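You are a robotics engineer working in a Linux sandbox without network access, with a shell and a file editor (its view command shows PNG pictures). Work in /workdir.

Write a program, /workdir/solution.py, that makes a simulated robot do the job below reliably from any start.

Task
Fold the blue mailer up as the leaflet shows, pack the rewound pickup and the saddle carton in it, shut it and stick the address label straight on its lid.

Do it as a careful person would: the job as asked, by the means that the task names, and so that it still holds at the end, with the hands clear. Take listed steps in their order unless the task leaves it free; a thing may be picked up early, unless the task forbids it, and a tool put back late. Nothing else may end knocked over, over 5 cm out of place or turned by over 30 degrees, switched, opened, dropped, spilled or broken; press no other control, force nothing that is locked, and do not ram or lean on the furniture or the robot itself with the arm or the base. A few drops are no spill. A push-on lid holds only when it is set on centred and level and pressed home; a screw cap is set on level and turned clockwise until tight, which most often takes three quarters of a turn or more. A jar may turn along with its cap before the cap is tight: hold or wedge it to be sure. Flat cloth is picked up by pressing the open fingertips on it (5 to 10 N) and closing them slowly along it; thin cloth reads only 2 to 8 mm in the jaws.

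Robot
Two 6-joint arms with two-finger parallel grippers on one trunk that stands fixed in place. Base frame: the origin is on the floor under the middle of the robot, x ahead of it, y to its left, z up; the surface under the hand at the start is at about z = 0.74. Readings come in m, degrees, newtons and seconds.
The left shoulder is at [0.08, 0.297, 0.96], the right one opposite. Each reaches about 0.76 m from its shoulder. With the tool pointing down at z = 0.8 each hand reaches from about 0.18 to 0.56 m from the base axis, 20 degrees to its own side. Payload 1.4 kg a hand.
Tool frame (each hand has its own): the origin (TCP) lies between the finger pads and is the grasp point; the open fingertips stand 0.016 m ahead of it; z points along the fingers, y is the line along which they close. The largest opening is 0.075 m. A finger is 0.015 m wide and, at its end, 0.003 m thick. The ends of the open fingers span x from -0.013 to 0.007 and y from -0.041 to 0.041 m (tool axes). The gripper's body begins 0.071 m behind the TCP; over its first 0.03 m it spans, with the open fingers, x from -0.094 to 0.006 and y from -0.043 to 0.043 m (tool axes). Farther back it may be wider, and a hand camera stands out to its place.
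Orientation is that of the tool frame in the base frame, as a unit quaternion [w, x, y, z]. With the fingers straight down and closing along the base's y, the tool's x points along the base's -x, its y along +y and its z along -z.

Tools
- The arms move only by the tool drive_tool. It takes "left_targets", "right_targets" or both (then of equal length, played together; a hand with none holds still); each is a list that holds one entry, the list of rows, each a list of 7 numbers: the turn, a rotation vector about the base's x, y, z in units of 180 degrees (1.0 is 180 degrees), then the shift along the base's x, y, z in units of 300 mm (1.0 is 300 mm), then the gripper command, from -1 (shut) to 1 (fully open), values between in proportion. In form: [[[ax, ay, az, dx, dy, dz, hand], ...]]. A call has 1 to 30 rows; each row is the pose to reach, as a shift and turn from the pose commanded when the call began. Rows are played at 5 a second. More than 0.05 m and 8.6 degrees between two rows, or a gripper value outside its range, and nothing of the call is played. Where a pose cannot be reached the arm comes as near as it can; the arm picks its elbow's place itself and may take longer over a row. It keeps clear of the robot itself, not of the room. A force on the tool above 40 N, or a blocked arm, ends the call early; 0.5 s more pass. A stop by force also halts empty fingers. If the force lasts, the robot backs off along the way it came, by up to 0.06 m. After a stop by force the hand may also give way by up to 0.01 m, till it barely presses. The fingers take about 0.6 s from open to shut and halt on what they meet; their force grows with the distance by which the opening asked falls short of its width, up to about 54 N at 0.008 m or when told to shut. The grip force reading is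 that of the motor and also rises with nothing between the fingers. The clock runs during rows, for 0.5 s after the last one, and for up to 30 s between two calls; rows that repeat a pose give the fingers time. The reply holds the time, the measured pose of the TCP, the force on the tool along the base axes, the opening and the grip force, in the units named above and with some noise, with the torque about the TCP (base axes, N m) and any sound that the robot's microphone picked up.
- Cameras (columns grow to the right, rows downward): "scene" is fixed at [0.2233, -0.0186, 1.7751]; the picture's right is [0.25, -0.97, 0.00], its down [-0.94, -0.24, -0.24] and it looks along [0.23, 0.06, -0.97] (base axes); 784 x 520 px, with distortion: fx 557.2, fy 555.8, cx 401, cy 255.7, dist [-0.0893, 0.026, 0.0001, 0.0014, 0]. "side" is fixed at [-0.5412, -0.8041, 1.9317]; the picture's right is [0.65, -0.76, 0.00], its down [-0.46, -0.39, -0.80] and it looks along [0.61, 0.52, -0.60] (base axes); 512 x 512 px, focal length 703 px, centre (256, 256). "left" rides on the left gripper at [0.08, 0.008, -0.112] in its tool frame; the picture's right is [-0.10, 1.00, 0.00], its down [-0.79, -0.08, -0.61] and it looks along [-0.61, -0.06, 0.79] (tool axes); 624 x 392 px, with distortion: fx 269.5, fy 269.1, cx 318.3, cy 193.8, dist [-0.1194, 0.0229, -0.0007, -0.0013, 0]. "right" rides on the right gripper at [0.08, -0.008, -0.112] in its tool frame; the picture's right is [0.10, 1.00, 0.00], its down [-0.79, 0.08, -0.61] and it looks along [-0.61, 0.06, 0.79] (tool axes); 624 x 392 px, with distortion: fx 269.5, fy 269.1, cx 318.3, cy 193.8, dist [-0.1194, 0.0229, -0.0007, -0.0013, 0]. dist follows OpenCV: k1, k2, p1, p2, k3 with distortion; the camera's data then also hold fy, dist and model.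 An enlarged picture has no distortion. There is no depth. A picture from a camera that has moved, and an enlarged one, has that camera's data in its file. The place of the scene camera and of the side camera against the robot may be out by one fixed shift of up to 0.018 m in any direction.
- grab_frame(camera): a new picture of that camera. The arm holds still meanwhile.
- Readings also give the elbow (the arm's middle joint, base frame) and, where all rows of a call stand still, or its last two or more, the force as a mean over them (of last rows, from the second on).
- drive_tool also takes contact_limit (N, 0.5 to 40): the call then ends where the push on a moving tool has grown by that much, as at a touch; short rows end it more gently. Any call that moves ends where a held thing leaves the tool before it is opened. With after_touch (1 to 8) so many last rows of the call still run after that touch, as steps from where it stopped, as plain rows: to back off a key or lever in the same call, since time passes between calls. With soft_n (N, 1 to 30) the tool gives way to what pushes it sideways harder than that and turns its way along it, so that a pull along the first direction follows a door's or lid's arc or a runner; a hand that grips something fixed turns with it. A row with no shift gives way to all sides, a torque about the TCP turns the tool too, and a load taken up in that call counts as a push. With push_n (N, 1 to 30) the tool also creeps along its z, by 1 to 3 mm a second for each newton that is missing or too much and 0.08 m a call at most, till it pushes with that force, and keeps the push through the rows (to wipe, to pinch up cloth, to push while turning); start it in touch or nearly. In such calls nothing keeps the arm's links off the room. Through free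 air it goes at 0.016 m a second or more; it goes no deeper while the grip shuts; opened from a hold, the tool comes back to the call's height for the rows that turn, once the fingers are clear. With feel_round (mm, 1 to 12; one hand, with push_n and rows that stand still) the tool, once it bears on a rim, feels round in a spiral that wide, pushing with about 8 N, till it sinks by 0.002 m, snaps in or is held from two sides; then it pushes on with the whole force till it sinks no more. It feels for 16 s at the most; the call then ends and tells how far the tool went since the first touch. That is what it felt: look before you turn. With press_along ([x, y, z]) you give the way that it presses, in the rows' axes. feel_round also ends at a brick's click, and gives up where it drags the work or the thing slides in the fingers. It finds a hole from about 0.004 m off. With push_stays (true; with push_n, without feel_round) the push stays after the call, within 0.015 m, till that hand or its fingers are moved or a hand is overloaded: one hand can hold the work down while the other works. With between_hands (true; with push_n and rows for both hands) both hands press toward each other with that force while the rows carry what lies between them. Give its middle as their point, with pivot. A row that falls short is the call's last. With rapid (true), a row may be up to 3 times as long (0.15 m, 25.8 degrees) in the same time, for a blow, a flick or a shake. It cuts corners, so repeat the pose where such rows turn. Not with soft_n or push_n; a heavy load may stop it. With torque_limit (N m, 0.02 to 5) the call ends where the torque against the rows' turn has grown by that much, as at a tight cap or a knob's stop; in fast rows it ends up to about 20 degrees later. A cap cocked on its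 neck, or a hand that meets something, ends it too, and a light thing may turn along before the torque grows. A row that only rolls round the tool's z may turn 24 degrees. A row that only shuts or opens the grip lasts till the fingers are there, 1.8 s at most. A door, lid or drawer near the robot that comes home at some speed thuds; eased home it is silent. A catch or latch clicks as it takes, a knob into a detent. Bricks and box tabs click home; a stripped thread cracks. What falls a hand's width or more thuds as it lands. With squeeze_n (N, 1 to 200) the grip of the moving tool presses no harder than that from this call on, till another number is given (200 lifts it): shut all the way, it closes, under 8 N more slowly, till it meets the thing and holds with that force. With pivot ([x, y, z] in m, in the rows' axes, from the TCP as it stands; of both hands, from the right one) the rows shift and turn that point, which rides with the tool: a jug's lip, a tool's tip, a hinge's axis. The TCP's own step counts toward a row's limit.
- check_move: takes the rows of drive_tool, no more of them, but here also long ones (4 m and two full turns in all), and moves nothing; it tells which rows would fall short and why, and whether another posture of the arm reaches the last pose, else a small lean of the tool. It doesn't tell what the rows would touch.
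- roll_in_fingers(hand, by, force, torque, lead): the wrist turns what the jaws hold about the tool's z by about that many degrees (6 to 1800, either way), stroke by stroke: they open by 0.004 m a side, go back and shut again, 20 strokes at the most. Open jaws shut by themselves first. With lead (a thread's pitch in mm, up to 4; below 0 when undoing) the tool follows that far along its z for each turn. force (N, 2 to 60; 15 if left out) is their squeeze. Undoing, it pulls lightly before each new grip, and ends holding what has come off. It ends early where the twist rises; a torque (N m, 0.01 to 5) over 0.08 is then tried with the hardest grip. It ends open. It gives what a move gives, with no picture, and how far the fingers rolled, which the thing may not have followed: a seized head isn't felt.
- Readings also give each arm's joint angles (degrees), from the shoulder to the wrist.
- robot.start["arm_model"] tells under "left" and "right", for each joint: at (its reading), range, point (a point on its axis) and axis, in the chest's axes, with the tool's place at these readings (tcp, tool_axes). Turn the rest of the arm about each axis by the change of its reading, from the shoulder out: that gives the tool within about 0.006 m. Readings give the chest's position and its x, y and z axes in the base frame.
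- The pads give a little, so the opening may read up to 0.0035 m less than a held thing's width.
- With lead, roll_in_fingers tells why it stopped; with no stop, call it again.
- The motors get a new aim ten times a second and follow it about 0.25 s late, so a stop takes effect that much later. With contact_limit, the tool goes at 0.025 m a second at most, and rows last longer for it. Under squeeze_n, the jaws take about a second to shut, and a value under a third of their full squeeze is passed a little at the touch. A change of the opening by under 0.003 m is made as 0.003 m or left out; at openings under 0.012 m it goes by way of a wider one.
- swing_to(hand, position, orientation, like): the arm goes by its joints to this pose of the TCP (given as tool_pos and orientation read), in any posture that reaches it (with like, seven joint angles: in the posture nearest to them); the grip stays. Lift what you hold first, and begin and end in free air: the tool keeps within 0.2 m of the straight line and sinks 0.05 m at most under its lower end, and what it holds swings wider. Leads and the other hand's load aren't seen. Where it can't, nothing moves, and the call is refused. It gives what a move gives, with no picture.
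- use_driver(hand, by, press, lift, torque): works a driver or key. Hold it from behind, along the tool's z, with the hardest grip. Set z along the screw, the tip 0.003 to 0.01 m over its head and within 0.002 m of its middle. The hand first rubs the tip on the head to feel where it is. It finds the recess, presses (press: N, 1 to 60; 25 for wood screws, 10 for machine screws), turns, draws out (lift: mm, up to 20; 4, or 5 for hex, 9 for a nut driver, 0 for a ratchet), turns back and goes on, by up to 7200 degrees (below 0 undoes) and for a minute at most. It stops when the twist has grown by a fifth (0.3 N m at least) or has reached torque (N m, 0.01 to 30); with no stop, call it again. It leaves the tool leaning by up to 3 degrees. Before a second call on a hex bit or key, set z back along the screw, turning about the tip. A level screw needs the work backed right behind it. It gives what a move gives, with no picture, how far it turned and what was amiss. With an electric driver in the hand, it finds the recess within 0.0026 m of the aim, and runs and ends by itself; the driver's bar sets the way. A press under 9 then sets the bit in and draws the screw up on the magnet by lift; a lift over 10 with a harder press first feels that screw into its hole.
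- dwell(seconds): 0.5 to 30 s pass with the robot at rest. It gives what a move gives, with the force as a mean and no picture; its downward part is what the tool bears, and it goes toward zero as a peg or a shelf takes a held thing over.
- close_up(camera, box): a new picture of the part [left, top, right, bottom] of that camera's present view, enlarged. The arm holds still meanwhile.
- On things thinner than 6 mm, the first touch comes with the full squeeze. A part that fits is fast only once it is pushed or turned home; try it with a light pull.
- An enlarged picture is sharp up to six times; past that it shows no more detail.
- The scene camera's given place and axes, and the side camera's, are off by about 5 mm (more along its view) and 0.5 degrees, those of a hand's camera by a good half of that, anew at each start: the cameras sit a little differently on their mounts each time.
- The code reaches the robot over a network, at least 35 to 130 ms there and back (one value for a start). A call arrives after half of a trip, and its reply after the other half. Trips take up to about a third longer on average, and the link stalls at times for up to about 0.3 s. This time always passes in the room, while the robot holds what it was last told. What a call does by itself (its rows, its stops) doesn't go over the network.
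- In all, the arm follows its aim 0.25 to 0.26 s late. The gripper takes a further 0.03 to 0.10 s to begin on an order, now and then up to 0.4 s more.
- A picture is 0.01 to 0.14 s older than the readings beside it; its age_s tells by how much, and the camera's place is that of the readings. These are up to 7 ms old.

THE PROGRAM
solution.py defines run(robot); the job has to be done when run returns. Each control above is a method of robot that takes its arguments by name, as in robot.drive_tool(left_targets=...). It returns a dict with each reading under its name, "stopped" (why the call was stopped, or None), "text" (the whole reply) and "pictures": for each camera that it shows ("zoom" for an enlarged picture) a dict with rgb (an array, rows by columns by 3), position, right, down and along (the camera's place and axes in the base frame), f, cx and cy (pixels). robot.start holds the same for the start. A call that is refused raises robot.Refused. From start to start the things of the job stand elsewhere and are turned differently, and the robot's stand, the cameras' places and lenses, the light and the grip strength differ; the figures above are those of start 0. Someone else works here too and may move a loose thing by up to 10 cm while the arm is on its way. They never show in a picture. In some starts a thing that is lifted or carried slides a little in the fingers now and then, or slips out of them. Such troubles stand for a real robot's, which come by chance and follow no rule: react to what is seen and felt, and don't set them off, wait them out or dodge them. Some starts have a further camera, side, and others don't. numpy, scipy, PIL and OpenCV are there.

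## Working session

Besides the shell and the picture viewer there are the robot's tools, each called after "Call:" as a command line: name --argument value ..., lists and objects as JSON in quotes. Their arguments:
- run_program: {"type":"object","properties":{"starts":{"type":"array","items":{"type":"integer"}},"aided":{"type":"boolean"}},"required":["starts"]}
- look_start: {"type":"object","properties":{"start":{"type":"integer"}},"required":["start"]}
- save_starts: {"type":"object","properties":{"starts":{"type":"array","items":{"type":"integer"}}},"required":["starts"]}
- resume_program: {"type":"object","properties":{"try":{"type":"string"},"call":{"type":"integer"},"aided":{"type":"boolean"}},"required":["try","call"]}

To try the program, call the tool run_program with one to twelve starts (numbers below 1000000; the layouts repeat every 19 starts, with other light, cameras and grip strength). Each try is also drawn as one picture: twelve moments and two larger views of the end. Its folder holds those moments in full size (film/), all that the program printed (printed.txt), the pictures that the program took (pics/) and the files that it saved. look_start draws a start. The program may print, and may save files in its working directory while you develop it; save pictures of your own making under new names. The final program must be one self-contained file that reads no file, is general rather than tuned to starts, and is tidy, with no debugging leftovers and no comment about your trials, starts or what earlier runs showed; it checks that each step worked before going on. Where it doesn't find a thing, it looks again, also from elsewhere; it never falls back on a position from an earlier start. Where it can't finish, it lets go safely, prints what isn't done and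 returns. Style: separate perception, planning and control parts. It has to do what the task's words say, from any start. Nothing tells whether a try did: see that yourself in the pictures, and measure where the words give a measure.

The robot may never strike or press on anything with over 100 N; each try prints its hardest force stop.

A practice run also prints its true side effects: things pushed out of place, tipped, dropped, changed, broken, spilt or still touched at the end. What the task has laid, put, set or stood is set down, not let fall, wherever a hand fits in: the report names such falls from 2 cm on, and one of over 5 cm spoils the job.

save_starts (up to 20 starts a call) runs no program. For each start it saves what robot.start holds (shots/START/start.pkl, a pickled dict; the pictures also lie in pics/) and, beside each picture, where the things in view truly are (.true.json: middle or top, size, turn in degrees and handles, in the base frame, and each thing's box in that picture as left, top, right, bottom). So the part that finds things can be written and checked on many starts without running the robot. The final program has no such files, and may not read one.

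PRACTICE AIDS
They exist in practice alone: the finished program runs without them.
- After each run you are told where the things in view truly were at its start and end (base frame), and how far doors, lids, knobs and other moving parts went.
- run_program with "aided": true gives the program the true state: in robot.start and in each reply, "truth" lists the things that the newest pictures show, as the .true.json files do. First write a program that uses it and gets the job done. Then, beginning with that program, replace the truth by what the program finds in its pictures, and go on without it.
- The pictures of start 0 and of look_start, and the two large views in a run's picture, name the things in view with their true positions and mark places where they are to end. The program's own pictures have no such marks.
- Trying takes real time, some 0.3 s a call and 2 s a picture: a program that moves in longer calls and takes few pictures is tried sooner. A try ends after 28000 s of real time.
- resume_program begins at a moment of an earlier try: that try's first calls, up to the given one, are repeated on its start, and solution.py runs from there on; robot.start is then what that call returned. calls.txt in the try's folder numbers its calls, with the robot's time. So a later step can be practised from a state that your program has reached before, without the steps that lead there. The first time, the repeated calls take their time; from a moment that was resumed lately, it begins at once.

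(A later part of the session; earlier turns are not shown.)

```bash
        self.go(hand, above.pose, above.opening)
        if self.spot(name, hand) and np.linalg.norm((self.things[name] - was)[:3, 3]) < 15:
            take, lift, _ = pick_stroke(self.mailer, name, self.things[name], pitch, roll)
            self.play(hand, take, hold=4)
            self.play(hand, lift)
            if self.holds(hand, name):
                return inverse(take[-1].pose) @ self.things[name]
            self.play(hand, take[::-1])
        self.search(name)
        raise Setback(f"the {name} was not where it had been")

    def transfer(self, way):
        """Take a thing to its place."""
        hand, arm, name = way.hand, self.rig.arms[way.hand], way.details[0]
        in_hand, (_, (_, *there), back) = self.fetch(way), way.strokes(self.mailer)
        del self.room.blocks[name]
        arm.load = apply(in_hand, box_corners(np.maximum(np.subtract(SIZES[name], 18), 0), (0, 0, 12))[::2])
        self.go(hand, there[0].pose, there[0].opening)
        arm.load = NO_LOAD
        if not back[0].apart and self.observe(hand):
            there, back = ([stop.at(self.mailer.frame) for stop in stops] for stops in (there, back))
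        self.play(hand, there)
        arrived = self.holds(hand, name)
        self.play(hand, back[:1], hold=3)
        self.play(hand, back[1:])
        placed = back[0].pose @ in_hand
        self.note(name, flat_pose(*placed[:2, 3], yaw_of(placed), TABLE))
        if not arrived:
            self.search(name)
            raise Setback(f"the {name} slipped out of the fingers")
        self.stow(name)

    def better_places(self, name):
        """Places to set a thing aside, if it lies where the work will be."""
        now = max(FAR_ENOUGH - distance_from_work(self.mailer, self.things[name]), 0) / 12
        return [place for place in parking_places(self.rig.arms["left"], self.room, self.mailer, name) if place[1] < now - 2.5]

    def clear_table(self):
        for name in sorted(ITEMS, key=lambda name: distance_from_work(self.mailer, self.things[name])):
            self.achieve(f"set the {name} aside", lambda: not self.better_places(name),
                         lambda: self.transfer(self.choose(transfer_ways(self.picks(name), self.better_places(name)[:40:2]))[0]))

    def pack(self):
        def step(name):
            picks = self.picks(name)
            return lambda mailer: transfer_ways(picks, berths(mailer, name))

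        for name in ITEMS:
            self.achieve(f"pack the {name}", lambda: name in self.packed,
                         lambda: self.transfer(self.way_for(*(step(name) for name in ITEMS if name not in self.packed))), 5)


class Job(Packer):
    """The steps of the leaflet."""

    def get_ready(self):
        self.survey()
        self.achieve("calibrate", lambda: self.rig.arms["left"].zero_error.any(), self.calibrate, 3)
        self.survey()

    def fold(self, name, least, steps, seconds, tries=3):
        """Bend a crease, in the first of some steps' ways, until it rests at an angle."""
        self.achieve(f"fold the {name}", lambda: self.mailer.angles[name] > least, lambda: self.perform(self.way_for(*steps), seconds), tries)

    def raise_walls(self):
        self.fold("back", 32, (raise_ways, lay_ways), 8, 5)
        self.achieve("raise the front wall", lambda: self.mailer.angles["front"] > 28 and self.mailer.angles["base"] < 10, self.lay_down, 5)
        self.fold("front", 72, (front_ways, overfold_ways), 15)
        self.fold("back", 70, (overfold_ways,), 15)

    def lay_down(self):
        if self.mailer.angles["base"] < 10:
            self.perform(self.way_for(tip_ways))
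        ways = lay_ways(self.mailer)
        goal = place_for(self.rig.arms, self.room, ways[0].strokes(self.mailer)[-1][-1].mailer, [front_ways, overfold_ways])
        self.perform(self.carrying(ways, goal) or self.choose(ways)[0])

    def fold_ears(self):
        for side, wall in itertools.product(HANDS, ("back", "front")):
            self.fold(f"{side} {wall} ear", 72, (functools.partial(ear_ways, wall=wall, side=side),), 4)

    def roll_sides(self):
        for side in HANDS:
            self.achieve(f"latch the {side} wall", lambda: f"{side} inner" in self.fast, functools.partial(self.roll_side, side))
        self.fast |= {"front": 89.5, "back": 91}

    def roll_side(self, side):
        steps = [functools.partial(ways, side=side) for ways in (stand_ways, roll_ways)]
        if self.mailer.angles[f"{side} outer"] < 25:
            self.perform(self.way_for(*steps), 4)
        self.perform(self.way_for(steps[1]), finish=functools.partial(self.latch, side))

    def latch(self, side, hand, pinch):
        """Pinch a rolled wall so that its tab lies over the slot; then lightly, and slide down it to drag the tab in."""
        def at(down, opening, force=0.0):
            return Stop(pose(-down * Z) @ pinch.pose, self.mailer, opening, -force * Z, speed=30)

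        rig, clicks = self.rig, self.rig.clicks
        for squeeze in (11, 9, 14):
            rig.follow(hand, [at(0, 0)], 5)
            rig.follow(hand, [at(0, 15)], 3)
            rig.follow(hand, [at(0, 0)], 8, squeeze_n=squeeze)
            for force in (10, 15, 20, 25):
                rig.follow(hand, [at(force / 2.5, 0, force)], 2)
                if pinch.pose[2, 3] - rig.tip(hand)[2, 3] > 10:
                    break
            rig.follow(hand, [at(14, 0), at(14, 15), at(0, 15)], squeeze_n=200)
            if rig.clicks > clicks:
                self.fast |= dict.fromkeys(side_parts(side), 90)
                return

    def fold_flaps(self):
        self.fold("tuck", 50, (tuck_ways,), 4)
        for side in HANDS:
            self.fold(f"{side} wing", 80, (functools.partial(wing_ways, side=side),), 4)

    def is_shut(self):
        return self.mailer.angles["lid"] > 85

    def shut_lid(self):
        def step():
            if self.mailer.angles["lid"] < 66:
                peels = self.peels()
                self.perform(self.way_for(shut_ways, lambda mailer: stick_ways(mailer, peels)), 3)
            self.perform(self.choose(press_ways(self.mailer, [(0, -30, 0)]))[0])

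        self.achieve("shut the lid", self.is_shut, step)
        self.fast |= {name: 90 for name in ("left wing", "right wing")}

    def peels(self):
        """The ways in which the label can be peeled off the feeder."""
        ways = peel_ways(self.things["feeder"] @ pose(LABEL_ON_FEEDER))
        return [way for way in ways if best_way(self.rig.arms, self.room, self.mailer, [way])[1]]

    def peel(self, grip):
        def strokes():
            return peel_stroke(self.mailer, self.things["feeder"] @ pose(LABEL_ON_FEEDER), grip)

        self.park("left")
        self.go("right", strokes()[0][0].pose, strokes()[0][0].opening)
        if not self.spot("feeder", "right", 15, np.arange(-6, 7, 3)):
            self.note("feeder", self.find("feeder", HAUNTS["feeder"]))
            raise Setback("the label was not where it had been")
        take, there, back = strokes()
        self.play("right", take, hold=4)
        self.play("right", there + back)

    def label_amiss(self, expected):
        """How the label is off a pose in the mailer's frame, seen from above; None if it is not near there."""
        view, by_hand = self.rig.look("scene", self.mailer.point(0, 0, 60), 130), self.mailer
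        self.fit(view, by_hand)
        box, self.mailer = self.mailer.frame, by_hand.folded(self.mailer.angles)
        found = find_figure(view, label_figure(expected), box[:3, 3], 30, yaw_of(box) + np.arange(-20, 21, 4))
        return None if found is None else flat_pose(*(inverse(box) @ found)[:2, 3], yaw_of(inverse(box) @ found), 0)

    def stick_label(self):
        peels = self.peels()
        way = self.way_for(lambda mailer: stick_ways(mailer, peels))
        self.peel(*way.details)
        self.approach("right", way.strokes(self.mailer)[0])
        amiss = self.label_amiss(hanging_label(*way.details, 30))
        if amiss is None:
            raise Setback("the label did not come along")
        take, there, back = self.choose([Way("right", 0, stick_stroke, *way.details, amiss)])[1]
        self.play("right", take + there)
        self.pins["right"] = there[-1:] + back
        self.pin("left", best_help(self.rig.arms, self.room, way, there[-1:] + back)[1])
        self.unpin("right")
        self.labelled = True

    def label(self):
        self.labelled = False
        self.achieve("stick the label on", lambda: self.labelled, self.stick_label)
        rows = [(LABEL_ON_LID[0], y, opening) for opening in (0, 38) for y in np.linspace(35, -33, 6)]
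        self.perform(self.choose(press_ways(self.mailer, rows))[0])

    def finish(self):
        """With the hands clear, see that the lid stays shut and that the label is on it."""
        for _ in range(3):
            self.let_go()
            self.locate()
            if self.is_shut():
                break
            self.shut_lid()
        amiss = self.label_amiss(pose(LABEL_ON_LID))
        if not self.is_shut() or amiss is None or abs(yaw_of(amiss)) > 6:
            raise Trouble("the lid does not stay shut" if not self.is_shut() else "the label is not straight on the lid")


def run(robot):
    job = Job(robot)
    steps = {"find the things": job.get_ready, "clear the table": job.clear_table, "raise the front and back walls": job.raise_walls,
             "fold the ears in": job.fold_ears, "roll the side walls over": job.roll_sides, "pack": job.pack,
             "fold the tuck and the wings": job.fold_flaps, "shut the lid": job.shut_lid, "stick the label on": job.label,
             "check the parcel": job.finish}
    try:
        for name, step in list(steps.items()):
            step()
            del steps[name]
        print("The mailer is packed, shut and labelled.")
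    except (Trouble, robot.Refused) as trouble:
        print(f"Stopped: {trouble}. Not done: {'; '.join(steps)}.")
        job.let_go()
EOF
cat > dev/job.py <<'EOF'
# ---------------- dev job
Final=Job; final_run=run
class Job(Final):
    every=99; quiet=True; fix=np.eye(4); last=None
    def __init__(s,robot): Final.__init__(s,Spy(robot))
    def calibrate(s):
        Final.calibrate(s); cal=s.rig.calibration; spy=s.rig.robot
        print('cal',np.round(np.percentile([float(np.std(edge_errors(v,e,s.mailer.frame,cal.camera_frame(v)))) for v,e in cal.sightings],(50,100)),1),len(cal.sightings))
        if spy.truth: s.fix=s.mailer.frame@inverse(spy.frame())
        cal.fingertips={h:[] for h in HANDS}
    def fit(s,view,old):
        dd=dict(s.doubts); t=time.time(); ok=Final.fit(s,view,old); spy=s.rig.robot; d=inverse(old.frame)@s.mailer.frame; A=s.mailer.angles; e=''
        if spy.truth:
            keep(s,view,old,dd)
            if 'blue mailer' in spy.fresh and ok:
                m=inverse(s.mailer.frame)@s.fix@spy.frame()
                if np.linalg.norm(m[:2,3])>7 or abs(yaw_of(m))>3: e=f' OFF{np.round(m[:2,3]).astype(int).tolist()}y{yaw_of(m):.0f}'
                elif spy.truth['blue mailer']['tilt']<3: s.fix=blend(s.fix,s.mailer.frame@inverse(spy.frame()),0.5)
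        T={k:a for k,a in spy.angles().items() if k in spy.fresh}
        print(f'[{spy.n}] {"seen" if ok else "UNSEEN"} {(view.hand or "s")[0]} d{np.round(d[:3,3]).astype(int).tolist()}y{yaw_of(d):.0f}{e}'.replace(', ',','),' '.join(f'{SHORT[k]}={a:.0f}'+(f'?{s.doubts[k]:.0f}' if s.doubts[k]>6 else '')+(f'!{T[k]:.0f}' if abs(T.get(k,a)-a)>4 else '') for k,a in A.items() if k not in s.fast and (abs(a)>3.5 or abs(T.get(k,a)-a)>4)))
        if getattr(s,'cheat',0): s.mailer=s.mailer.folded({k:a for k,a in T.items() if k not in s.fast})
        return ok
    def choose(s,ways,others=None):
        t=time.time()
        try: way,st=Final.choose(s,ways,others)
        except Trouble: diagnose(s,ways,4,others); raise
        if way is s.last: return way,st
        s.last=way; a,b=st[0][0].mailer.frame,st[-1][-1].mailer.frame; P=lambda f:f'({f[0,3]:.0f},{f[1,3]:.0f},{yaw_of(f):.0f})'
        print(f'WAY {way.hand} {way.maker.__name__}{str([round(float(d)) if isinstance(d,float) else d for d in way.details if not isinstance(d,(dict,np.ndarray,list))]).replace(" ","")} {P(a)}{"" if np.allclose(a,b) else "->"+P(b)}',s.attitude(sum(st,[]))); return way,st
    def pin(s,hand,pin): Final.pin(s,hand,pin); s.show('pin '+s.attitude([pin])+' ',hand,s.pins[hand][0])
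    def true_item(s,name):
        t=s.rig.robot.truth.get({'pickup':'rewound pickup','carton':'saddle carton','feeder':'label feeder','leaflet':'leaflet'}[name]); return f"{np.round(np.array(t['centre'])*1000).astype(int).tolist()} {t['yaw']:.0f} t{t.get('tilt')}" if t else '-'
    def survey(s):
        Final.survey(s); print('survey',s.room.near_edge,s.room.left_edge,*[f'{n}{np.round(f[:2,3]).astype(int).tolist()}{yaw_of(f):.0f}/{s.true_item(n)}' for n,f in s.things.items() if n!='leaflet'])
    def transfer(s,way):
        name=way.details[0]; print('transfer',name,way.hand,way.details[2:4]); Final.transfer(s,way); b=s.things[name]; print('moved',name,'->',b[:2,3],round(yaw_of(b)),name in s.packed); checkpoint(s,s.rig,str(s.rig.robot.n))
    def spot(s,name,cam,*a):
        was=s.things[name]; ok=Final.spot(s,name,cam,*a); b=s.things[name]; print(f'[{s.rig.robot.n}] spot',name,cam,ok,b[:2,3],round(yaw_of(b)),'d',(b-was)[:2,3],'true',s.true_item(name)); return ok
    def label_amiss(s,e):
        a=Final.label_amiss(s,e); spy=s.rig.robot; t=spy.truth.get('address label')
        print('label amiss',a if a is None else (a[:2,3],round(yaw_of(a))),'exp',e[:3,3],t and (apply(inverse(spy.frame()),np.array(t['centre'])*1000),round(t['yaw']-yaw_of(spy.frame())),t['tilt'])); return a
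    def show(s,tag,hand,stop=None):
        rig=s.rig; spy=rig.robot; I=inverse(s.mailer.frame); T=I@rig.tip(hand); want=(stop.mailer if stop else s.mailer).angles
        e=I[:3,:3]@(rig.tip(hand)-stop.pose)[:3,3] if stop else np.zeros(0); r=lambda v:str(np.round(v).astype(int).tolist()).replace(' ',''); M=''
        if 'blue mailer' in spy.fresh:
            m=inverse((stop.mailer if stop else s.mailer).frame)@s.fix@spy.frame(); M=f' M{r(m[:2,3])}y{yaw_of(m):.0f}t{spy.truth["blue mailer"]["tilt"]}'
        print(f'[{spy.n}] {tag} {hand[0]}{r(T[:3,3])} e{r(e)} F{r(I[:3,:3]@rig.force(hand))} o{rig.opening(hand):.1f}{M}',
              ' '.join(f'{SHORT[k]}={a:.0f}/{want[k]:.0f}' for k,a in spy.angles().items() if k in spy.fresh and k not in s.fast and max(abs(a-s.mailer.angles[k]),abs(a-want[k]))>4.5))
    def attitude(s,stops):
        I=inverse(s.mailer.frame); f=lambda v: f'{np.degrees(np.arctan2(v[1],v[0])):.0f}'
        o=[f'{np.degrees(np.arccos(-T[2,2])):.0f}@{f(-T[:3,2])}c{f(T[:3,0])}' for T in (I@x.pose for x in stops)]
        o=[x for i,x in enumerate(o) if i==0 or x!=o[i-1]]
        return ' '.join(o if len(o)<5 else [o[int(i)] for i in np.linspace(0,len(o)-1,4)])
    def zoom(s,h,name,r=35): save(s.rig.look(h,s.rig.tip(h)[:3,3],r),name)
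    def play(s,hand,stops,hold=1):
        for i in range(0,len(stops),s.every):
            part=stops[i:i+s.every]; s.rig.follow(hand,part,hold); s.show(f'{i+len(part)}/{len(stops)}',hand,part[-1])
        if stops: s.expect(stops[-1].mailer)
    def push(s,hand,stops):
        f=s.rig.follow; got=[]
        def follow(h,st,*a,**k):
            r=f(h,st,*a,**k)
            if s.every<9 or st[0].pose is stops[-1].pose: s.show(f'push {np.linalg.norm(st[0].force):.1f}N',h,st[0])
            return r
        s.rig.follow=follow
        try: Final.push(s,hand,stops)
        finally: del s.rig.follow
    def perform(s,way,*a,**k):
        Final.perform(s,way,*a,**k); checkpoint(s,s.rig,str(s.rig.robot.n))
    def way_for(s,*steps):
        t=time.time(); c=best_way(s.rig.arms,s.room,s.mailer,steps[0](s.mailer),helped=True)[0]
        if c>6: print('cost',round(c,1)); diagnose(s,steps[0](s.mailer),1)
        return Final.way_for(s,*steps)
STEPS='get_ready clear_table raise_walls fold_ears roll_sides pack fold_flaps shut_lid label finish'.split()
def do(j,first='get_ready',last='finish'):
    """Run some steps with the log in log.txt and a short account printed."""
    import sys,io,contextlib,traceback
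    class Tee:
        def __init__(s): s.f=open('log.txt','w'); s.out=sys.stdout
        def write(s,t):
            s.f.write(t); s.f.flush()
            if t.startswith('Trying'): s.out.write(f'[{j.rig.robot.n}] '+t[16:110]+'\n')
        def flush(s): pass
    t=time.time(); marks=[]; err=''
    with contextlib.redirect_stdout(Tee()):
        try:
            for name in STEPS[STEPS.index(first):STEPS.index(last)+1]:
                print('=====',name); getattr(j,name)(); checkpoint(j,j.rig,name); marks.append(f'{name}:{j.rig.robot.n}')
        except Exception as e:
            err=f'FAILED {name} [{j.rig.robot.n}] {e!r}'[:200]; print(traceback.format_exc())
    print(*marks,err or 'OK',f'{time.time()-t:.0f}s')
def keep(j,v,old,doubts):
    spy=j.rig.robot; os.makedirs('views',exist_ok=True)
    d={k:getattr(v,k) for k in ('frame','given','focal','centre','dist','hand')}; d['jpg']=cv2.imencode('.jpg',v.rgb,[1,97])[1]
    d|=dict(truth=j.fix@spy.frame(),angles=j.mailer.angles|{k:a for k,a in spy.angles().items() if k in spy.fresh},fresh=set(spy.fresh),guess=(old.frame,old.angles),doubts=doubts,balls=[j.rig.balls(h)[0] for h in HANDS],things=dict(j.things),fast=dict(j.fast),packed=dict(j.packed))
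    pickle.dump(d,open(f'views/{spy.n:03d}.pkl','wb'))
def resume(robot,path):
    j,spy=restore(robot,'/workdir/runs/'+path); j.rig.robot=spy; j.rig.reply=robot.start; j.mailer=j.mailer.folded({})
    for a in j.rig.arms.values(): a.load=NO_LOAD
    upgrade(j)
    return j
EOF
python3 - <<'EOF'
old=open('/tmp/old.py').read()
a=old.index("def why(arm,room,stops,others=None):"); b=old.index("def upgrade(j):")
open('/workdir/dev/job.py','a').write(old[a:b]+"def upgrade(j):\n    j.every=99\n")
EOF
cat > dev/full.py <<'EOF'
def run(robot):
    watchdog(2400); do(Job(robot))
EOF
python3 - <<'EOF'
p='/workdir/dev/harness.py'; s=open(p).read()
s=s.replace("sg=rig.calibration.sightings; rig.calibration.sightings=[]","sg=rig.calibration.sightings; rig.calibration.sightings=[]; rig.calibration.fingertips={h:[] for h in HANDS}")
open(p,'w').write(s)
EOF
dev/mk.sh dev/full.py; cat dev/out.sh
```

```text
01:49:23
#!/bin/bash
cd /workdir; n=$(ls -d runs/* | tail -1 | cut -c1-8); for d in ${n}_*; do echo "== $d"; cut -c1-${1:-250} $d/printed.txt | tail -${2:-70}; done; date +%T
```

```bash
cd /workdir && wc -l src/*.py dev/job.py dev/full.py dev/harness.py && cat dev/full.py dev/mk.sh && cat dev/job.py
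```

```text
   101 src/10_geometry.py
   158 src/20_things.py
   138 src/30_arm.py
   307 src/40_perception.py
   165 src/45_tracking.py
   189 src/50_planning.py
   583 src/55_strokes.py
   181 src/57_places.py
   142 src/60_control.py
   558 src/70_job.py
   140 dev/job.py
     2 dev/full.py
    57 dev/harness.py
  2721 total
def run(robot):
    watchdog(2400); do(Job(robot))
#!/bin/bash
cd /workdir; cat src/*.py dev/harness.py dev/job.py "$@" > solution.py; python3 -m py_compile solution.py; date +%T
# ---------------- dev job
Final=Job; final_run=run
class Job(Final):
    every=99; quiet=True; fix=np.eye(4); last=None
    def __init__(s,robot): Final.__init__(s,Spy(robot))
    def calibrate(s):
        Final.calibrate(s); cal=s.rig.calibration; spy=s.rig.robot
        print('cal',np.round(np.percentile([float(np.std(edge_errors(v,e,s.mailer.frame,cal.camera_frame(v)))) for v,e in cal.sightings],(50,100)),1),len(cal.sightings))
        if spy.truth: s.fix=s.mailer.frame@inverse(spy.frame())
        cal.fingertips={h:[] for h in HANDS}
    def fit(s,view,old):
        dd=dict(s.doubts); t=time.time(); ok=Final.fit(s,view,old); spy=s.rig.robot; d=inverse(old.frame)@s.mailer.frame; A=s.mailer.angles; e=''
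        if spy.truth:
            keep(s,view,old,dd)
            if 'blue mailer' in spy.fresh and ok:
                m=inverse(s.mailer.frame)@s.fix@spy.frame()
                if np.linalg.norm(m[:2,3])>7 or abs(yaw_of(m))>3: e=f' OFF{np.round(m[:2,3]).astype(int).tolist()}y{yaw_of(m):.0f}'
                elif spy.truth['blue mailer']['tilt']<3: s.fix=blend(s.fix,s.mailer.frame@inverse(spy.frame()),0.5)
        T={k:a for k,a in spy.angles().items() if k in spy.fresh}
        print(f'[{spy.n}] {"seen" if ok else "UNSEEN"} {(view.hand or "s")[0]} d{np.round(d[:3,3]).astype(int).tolist()}y{yaw_of(d):.0f}{e}'.replace(', ',','),' '.join(f'{SHORT[k]}={a:.0f}'+(f'?{s.doubts[k]:.0f}' if s.doubts[k]>6 else '')+(f'!{T[k]:.0f}' if abs(T.get(k,a)-a)>4 else '') for k,a in A.items() if k not in s.fast and (abs(a)>3.5 or abs(T.get(k,a)-a)>4)))
        if getattr(s,'cheat',0): s.mailer=s.mailer.folded({k:a for k,a in T.items() if k not in s.fast})
        return ok
    def choose(s,ways,others=None):
        t=time.time()
        try: way,st=Final.choose(s,ways,others)
        except Trouble: diagnose(s,ways,4,others); raise
        if way is s.last: return way,st
        s.last=way; a,b=st[0][0].mailer.frame,st[-1][-1].mailer.frame; P=lambda f:f'({f[0,3]:.0f},{f[1,3]:.0f},{yaw_of(f):.0f})'
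        print(f'WAY {way.hand} {way.maker.__name__}{str([round(float(d)) if isinstance(d,float) else d for d in way.details if not isinstance(d,(dict,np.ndarray,list))]).replace(" ","")} {P(a)}{"" if np.allclose(a,b) else "->"+P(b)}',s.attitude(sum(st,[]))); return way,st
    def pin(s,hand,pin): Final.pin(s,hand,pin); s.show('pin '+s.attitude([pin])+' ',hand,s.pins[hand][0])
    def true_item(s,name):
        t=s.rig.robot.truth.get({'pickup':'rewound pickup','carton':'saddle carton','feeder':'label feeder','leaflet':'leaflet'}[name]); return f"{np.round(np.array(t['centre'])*1000).astype(int).tolist()} {t['yaw']:.0f} t{t.get('tilt')}" if t else '-'
    def survey(s):
        Final.survey(s); print('survey',s.room.near_edge,s.room.left_edge,*[f'{n}{np.round(f[:2,3]).astype(int).tolist()}{yaw_of(f):.0f}/{s.true_item(n)}' for n,f in s.things.items() if n!='leaflet'])
    def transfer(s,way):
        name=way.details[0]; print('transfer',name,way.hand,way.details[2:4]); Final.transfer(s,way); b=s.things[name]; print('moved',name,'->',b[:2,3],round(yaw_of(b)),name in s.packed); checkpoint(s,s.rig,str(s.rig.robot.n))
    def spot(s,name,cam,*a):
        was=s.things[name]; ok=Final.spot(s,name,cam,*a); b=s.things[name]; print(f'[{s.rig.robot.n}] spot',name,cam,ok,b[:2,3],round(yaw_of(b)),'d',(b-was)[:2,3],'true',s.true_item(name)); return ok
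    def label_amiss(s,e):
        a=Final.label_amiss(s,e); spy=s.rig.robot; t=spy.truth.get('address label')
        print('label amiss',a if a is None else (a[:2,3],round(yaw_of(a))),'exp',e[:3,3],t and (apply(inverse(spy.frame()),np.array(t['centre'])*1000),round(t['yaw']-yaw_of(spy.frame())),t['tilt'])); return a
    def show(s,tag,hand,stop=None):
        rig=s.rig; spy=rig.robot; I=inverse(s.mailer.frame); T=I@rig.tip(hand); want=(stop.mailer if stop else s.mailer).angles
        e=I[:3,:3]@(rig.tip(hand)-stop.pose)[:3,3] if stop else np.zeros(0); r=lambda v:str(np.round(v).astype(int).tolist()).replace(' ',''); M=''
        if 'blue mailer' in spy.fresh:
            m=inverse((stop.mailer if stop else s.mailer).frame)@s.fix@spy.frame(); M=f' M{r(m[:2,3])}y{yaw_of(m):.0f}t{spy.truth["blue mailer"]["tilt"]}'
        print(f'[{spy.n}] {tag} {hand[0]}{r(T[:3,3])} e{r(e)} F{r(I[:3,:3]@rig.force(hand))} o{rig.opening(hand):.1f}{M}',
              ' '.join(f'{SHORT[k]}={a:.0f}/{want[k]:.0f}' for k,a in spy.angles().items() if k in spy.fresh and k not in s.fast and max(abs(a-s.mailer.angles[k]),abs(a-want[k]))>4.5))
    def attitude(s,stops):
        I=inverse(s.mailer.frame); f=lambda v: f'{np.degrees(np.arctan2(v[1],v[0])):.0f}'
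        o=[f'{np.degrees(np.arccos(-T[2,2])):.0f}@{f(-T[:3,2])}c{f(T[:3,0])}' for T in (I@x.pose for x in stops)]
        o=[x for i,x in enumerate(o) if i==0 or x!=o[i-1]]
        return ' '.join(o if len(o)<5 else [o[int(i)] for i in np.linspace(0,len(o)-1,4)])
    def zoom(s,h,name,r=35): save(s.rig.look(h,s.rig.tip(h)[:3,3],r),name)
    def play(s,hand,stops,hold=1):
        for i in range(0,len(stops),s.every):
            part=stops[i:i+s.every]; s.rig.follow(hand,part,hold); s.show(f'{i+len(part)}/{len(stops)}',hand,part[-1])
        if stops: s.expect(stops[-1].mailer)
    def push(s,hand,stops):
        f=s.rig.follow; got=[]
        def follow(h,st,*a,**k):
            r=f(h,st,*a,**k)
            if s.every<9 or st[0].pose is stops[-1].pose: s.show(f'push {np.linalg.norm(st[0].force):.1f}N',h,st[0])
            return r
        s.rig.follow=follow
        try: Final.push(s,hand,stops)
        finally: del s.rig.follow
    def perform(s,way,*a,**k):
        Final.perform(s,way,*a,**k); checkpoint(s,s.rig,str(s.rig.robot.n))
    def way_for(s,*steps):
        t=time.time(); c=best_way(s.rig.arms,s.room,s.mailer,steps[0](s.mailer),helped=True)[0]
        if c>6: print('cost',round(c,1)); diagnose(s,steps[0](s.mailer),1)
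        return Final.way_for(s,*steps)
STEPS='get_ready clear_table raise_walls fold_ears roll_sides pack fold_flaps shut_lid label finish'.split()
def do(j,first='get_ready',last='finish'):
    """Run some steps with the log in log.txt and a short account printed."""
    import sys,io,contextlib,traceback
    class Tee:
        def __init__(s): s.f=open('log.txt','w'); s.out=sys.stdout
        def write(s,t):
            s.f.write(t); s.f.flush()
            if t.startswith('Trying'): s.out.write(f'[{j.rig.robot.n}] '+t[16:110]+'\n')
        def flush(s): pass
    t=time.time(); marks=[]; err=''
    with contextlib.redirect_stdout(Tee()):
        try:
            for name in STEPS[STEPS.index(first):STEPS.index(last)+1]:
                print('=====',name); getattr(j,name)(); checkpoint(j,j.rig,name); marks.append(f'{name}:{j.rig.robot.n}')
        except Exception as e:
            err=f'FAILED {name} [{j.rig.robot.n}] {e!r}'[:200]; print(traceback.format_exc())
    print(*marks,err or 'OK',f'{time.time()-t:.0f}s')
def keep(j,v,old,doubts):
    spy=j.rig.robot; os.makedirs('views',exist_ok=True)
    d={k:getattr(v,k) for k in ('frame','given','focal','centre','dist','hand')}; d['jpg']=cv2.imencode('.jpg',v.rgb,[1,97])[1]
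    d|=dict(truth=j.fix@spy.frame(),angles=j.mailer.angles|{k:a for k,a in spy.angles().items() if k in spy.fresh},fresh=set(spy.fresh),guess=(old.frame,old.angles),doubts=doubts,balls=[j.rig.balls(h)[0] for h in HANDS],things=dict(j.things),fast=dict(j.fast),packed=dict(j.packed))
    pickle.dump(d,open(f'views/{spy.n:03d}.pkl','wb'))
def resume(robot,path):
    j,spy=restore(robot,'/workdir/runs/'+path); j.rig.robot=spy; j.rig.reply=robot.start; j.mailer=j.mailer.folded({})
    for a in j.rig.arms.values(): a.load=NO_LOAD
    upgrade(j)
    return j
def why(arm,room,stops,others=None):
    for i,st in enumerate(stops):
        ok=np.flatnonzero(np.isfinite(st.cost)); q,js=arm.solve(st.poses[ok]); g=js>4; o=f'stop {i}: n {len(ok)} joints ok {g.sum()} (best {js.max(initial=-99):.0f})'
        if g.any():
            b=arm.balls(q[g],st.opening); sl=room.slack(b,st.mailer,st.touch,st.ignore,others); k=sl.argmax(); o+=f' room ok {(sl>-3).sum()} (best {sl.max():.1f})'
            if sl.max()<0:
                c=b[k]; parts={n:st.mailer.distances(c,[n])-BALL_RADII-(CLEAR_IN_TOUCH if n in st.touch else CLEAR) for n in PANELS if n not in st.ignore}
                parts|={n:B.distances(c)-BALL_RADII-CLEAR for n,B in (room.blocks|{'platform':PLATFORM}).items() if n not in st.ignore}
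                parts['table']=c[:,2]-BALL_RADII-TABLE-(CLEAR_IN_TOUCH if 'table' in st.touch else CLEAR)
                o+=' '+' '.join(f'{n}:{v.min():.0f}(back {BALL_BACK[v.argmin()]:.0f})' for n,v in parts.items() if v.min()<0)
            if (sl>-3).any(): continue
        print(o)
    for n in range(1,len(stops)+1):
        if not np.isfinite(plan_stroke(arm,room,stops[:n],others)): print('dies at',n-1); break
    I=inverse(stops[0].mailer.frame); f=lambda v: f'{np.degrees(np.arctan2(v[1],v[0])):.0f}'
    for k in (max(n-2,0),n-1):
        st=stops[k]; c=rate(arm,room,st,np.arange(len(st.cost)),others); o=np.argsort(c)[:8]
        print(k,np.isfinite(c).sum(),[f'{np.degrees(np.arccos(-T[2,2])):.0f}@{f(-T[:3,2])}c{f(T[:3,0])}:{x:.1f}' for T,x in zip(I@st.poses[o],c[o])])
def reason(arm,room,st,others=None):
    ok=np.flatnonzero(np.isfinite(st.cost)); q,js=arm.solve(st.poses[ok]); g=js>4
    if not g.any():
        k=js.argmax(); d=np.degrees(np.minimum(q[k]-arm.limits[:,0],arm.limits[:,1]-q[k])); return f'j{d.argmin()}:{js[k]:.0f}'
    b=arm.balls(q[g],st.opening); sl=room.slack(b,st.mailer,st.touch,st.ignore,others); c=b[sl.argmax()]
    if sl.max()>-3: return 'turn'
    parts={SHORT.get(n,n):st.mailer.distances(c,[n])-BALL_RADII-(CLEAR_IN_TOUCH if n in st.touch else CLEAR) for n in PANELS if n not in st.ignore}
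    parts|={n:B.distances(c)-BALL_RADII-(14 if n=='platform' else CLEAR) for n,B in (room.blocks|{'platform':PLATFORM}).items() if n not in st.ignore}
    parts['table']=c[:,2]-BALL_RADII-TABLE-(CLEAR_IN_TOUCH if 'table' in st.touch else CLEAR)
    n=min(parts,key=lambda n:parts[n].min()); return f'{n}:{parts[n].min():.0f}b{BALL_BACK[parts[n].argmin()]:.0f}'
def diagnose(j,ways,n=8,others=None):
    got=[]
    for w in ways:
        k,h,c=[d for d in w.details if not isinstance(d,(dict,np.ndarray))],w.hand,w.cost
        stops=sum(w.strokes(j.mailer),[]); arm=j.rig.arms[h]
        bad=[i for i,st in enumerate(stops) if not np.isfinite(rate(arm,j.room,st,np.flatnonzero(np.isfinite(st.cost)),others)).any()]
        got.append((len(bad)+c/10,h,k,bad,stops))
    for _,h,k,bad,stops in sorted(got,key=lambda g:g[0])[:n]:
        print(h[0],k,len(stops),' '.join(f'{i}={reason(j.rig.arms[h],j.room,stops[i],others)}' for i in bad[:7]) or f'{plan_stroke(j.rig.arms[h],j.room,stops,others):.1f}')
def upgrade(j):
    j.every=99
```

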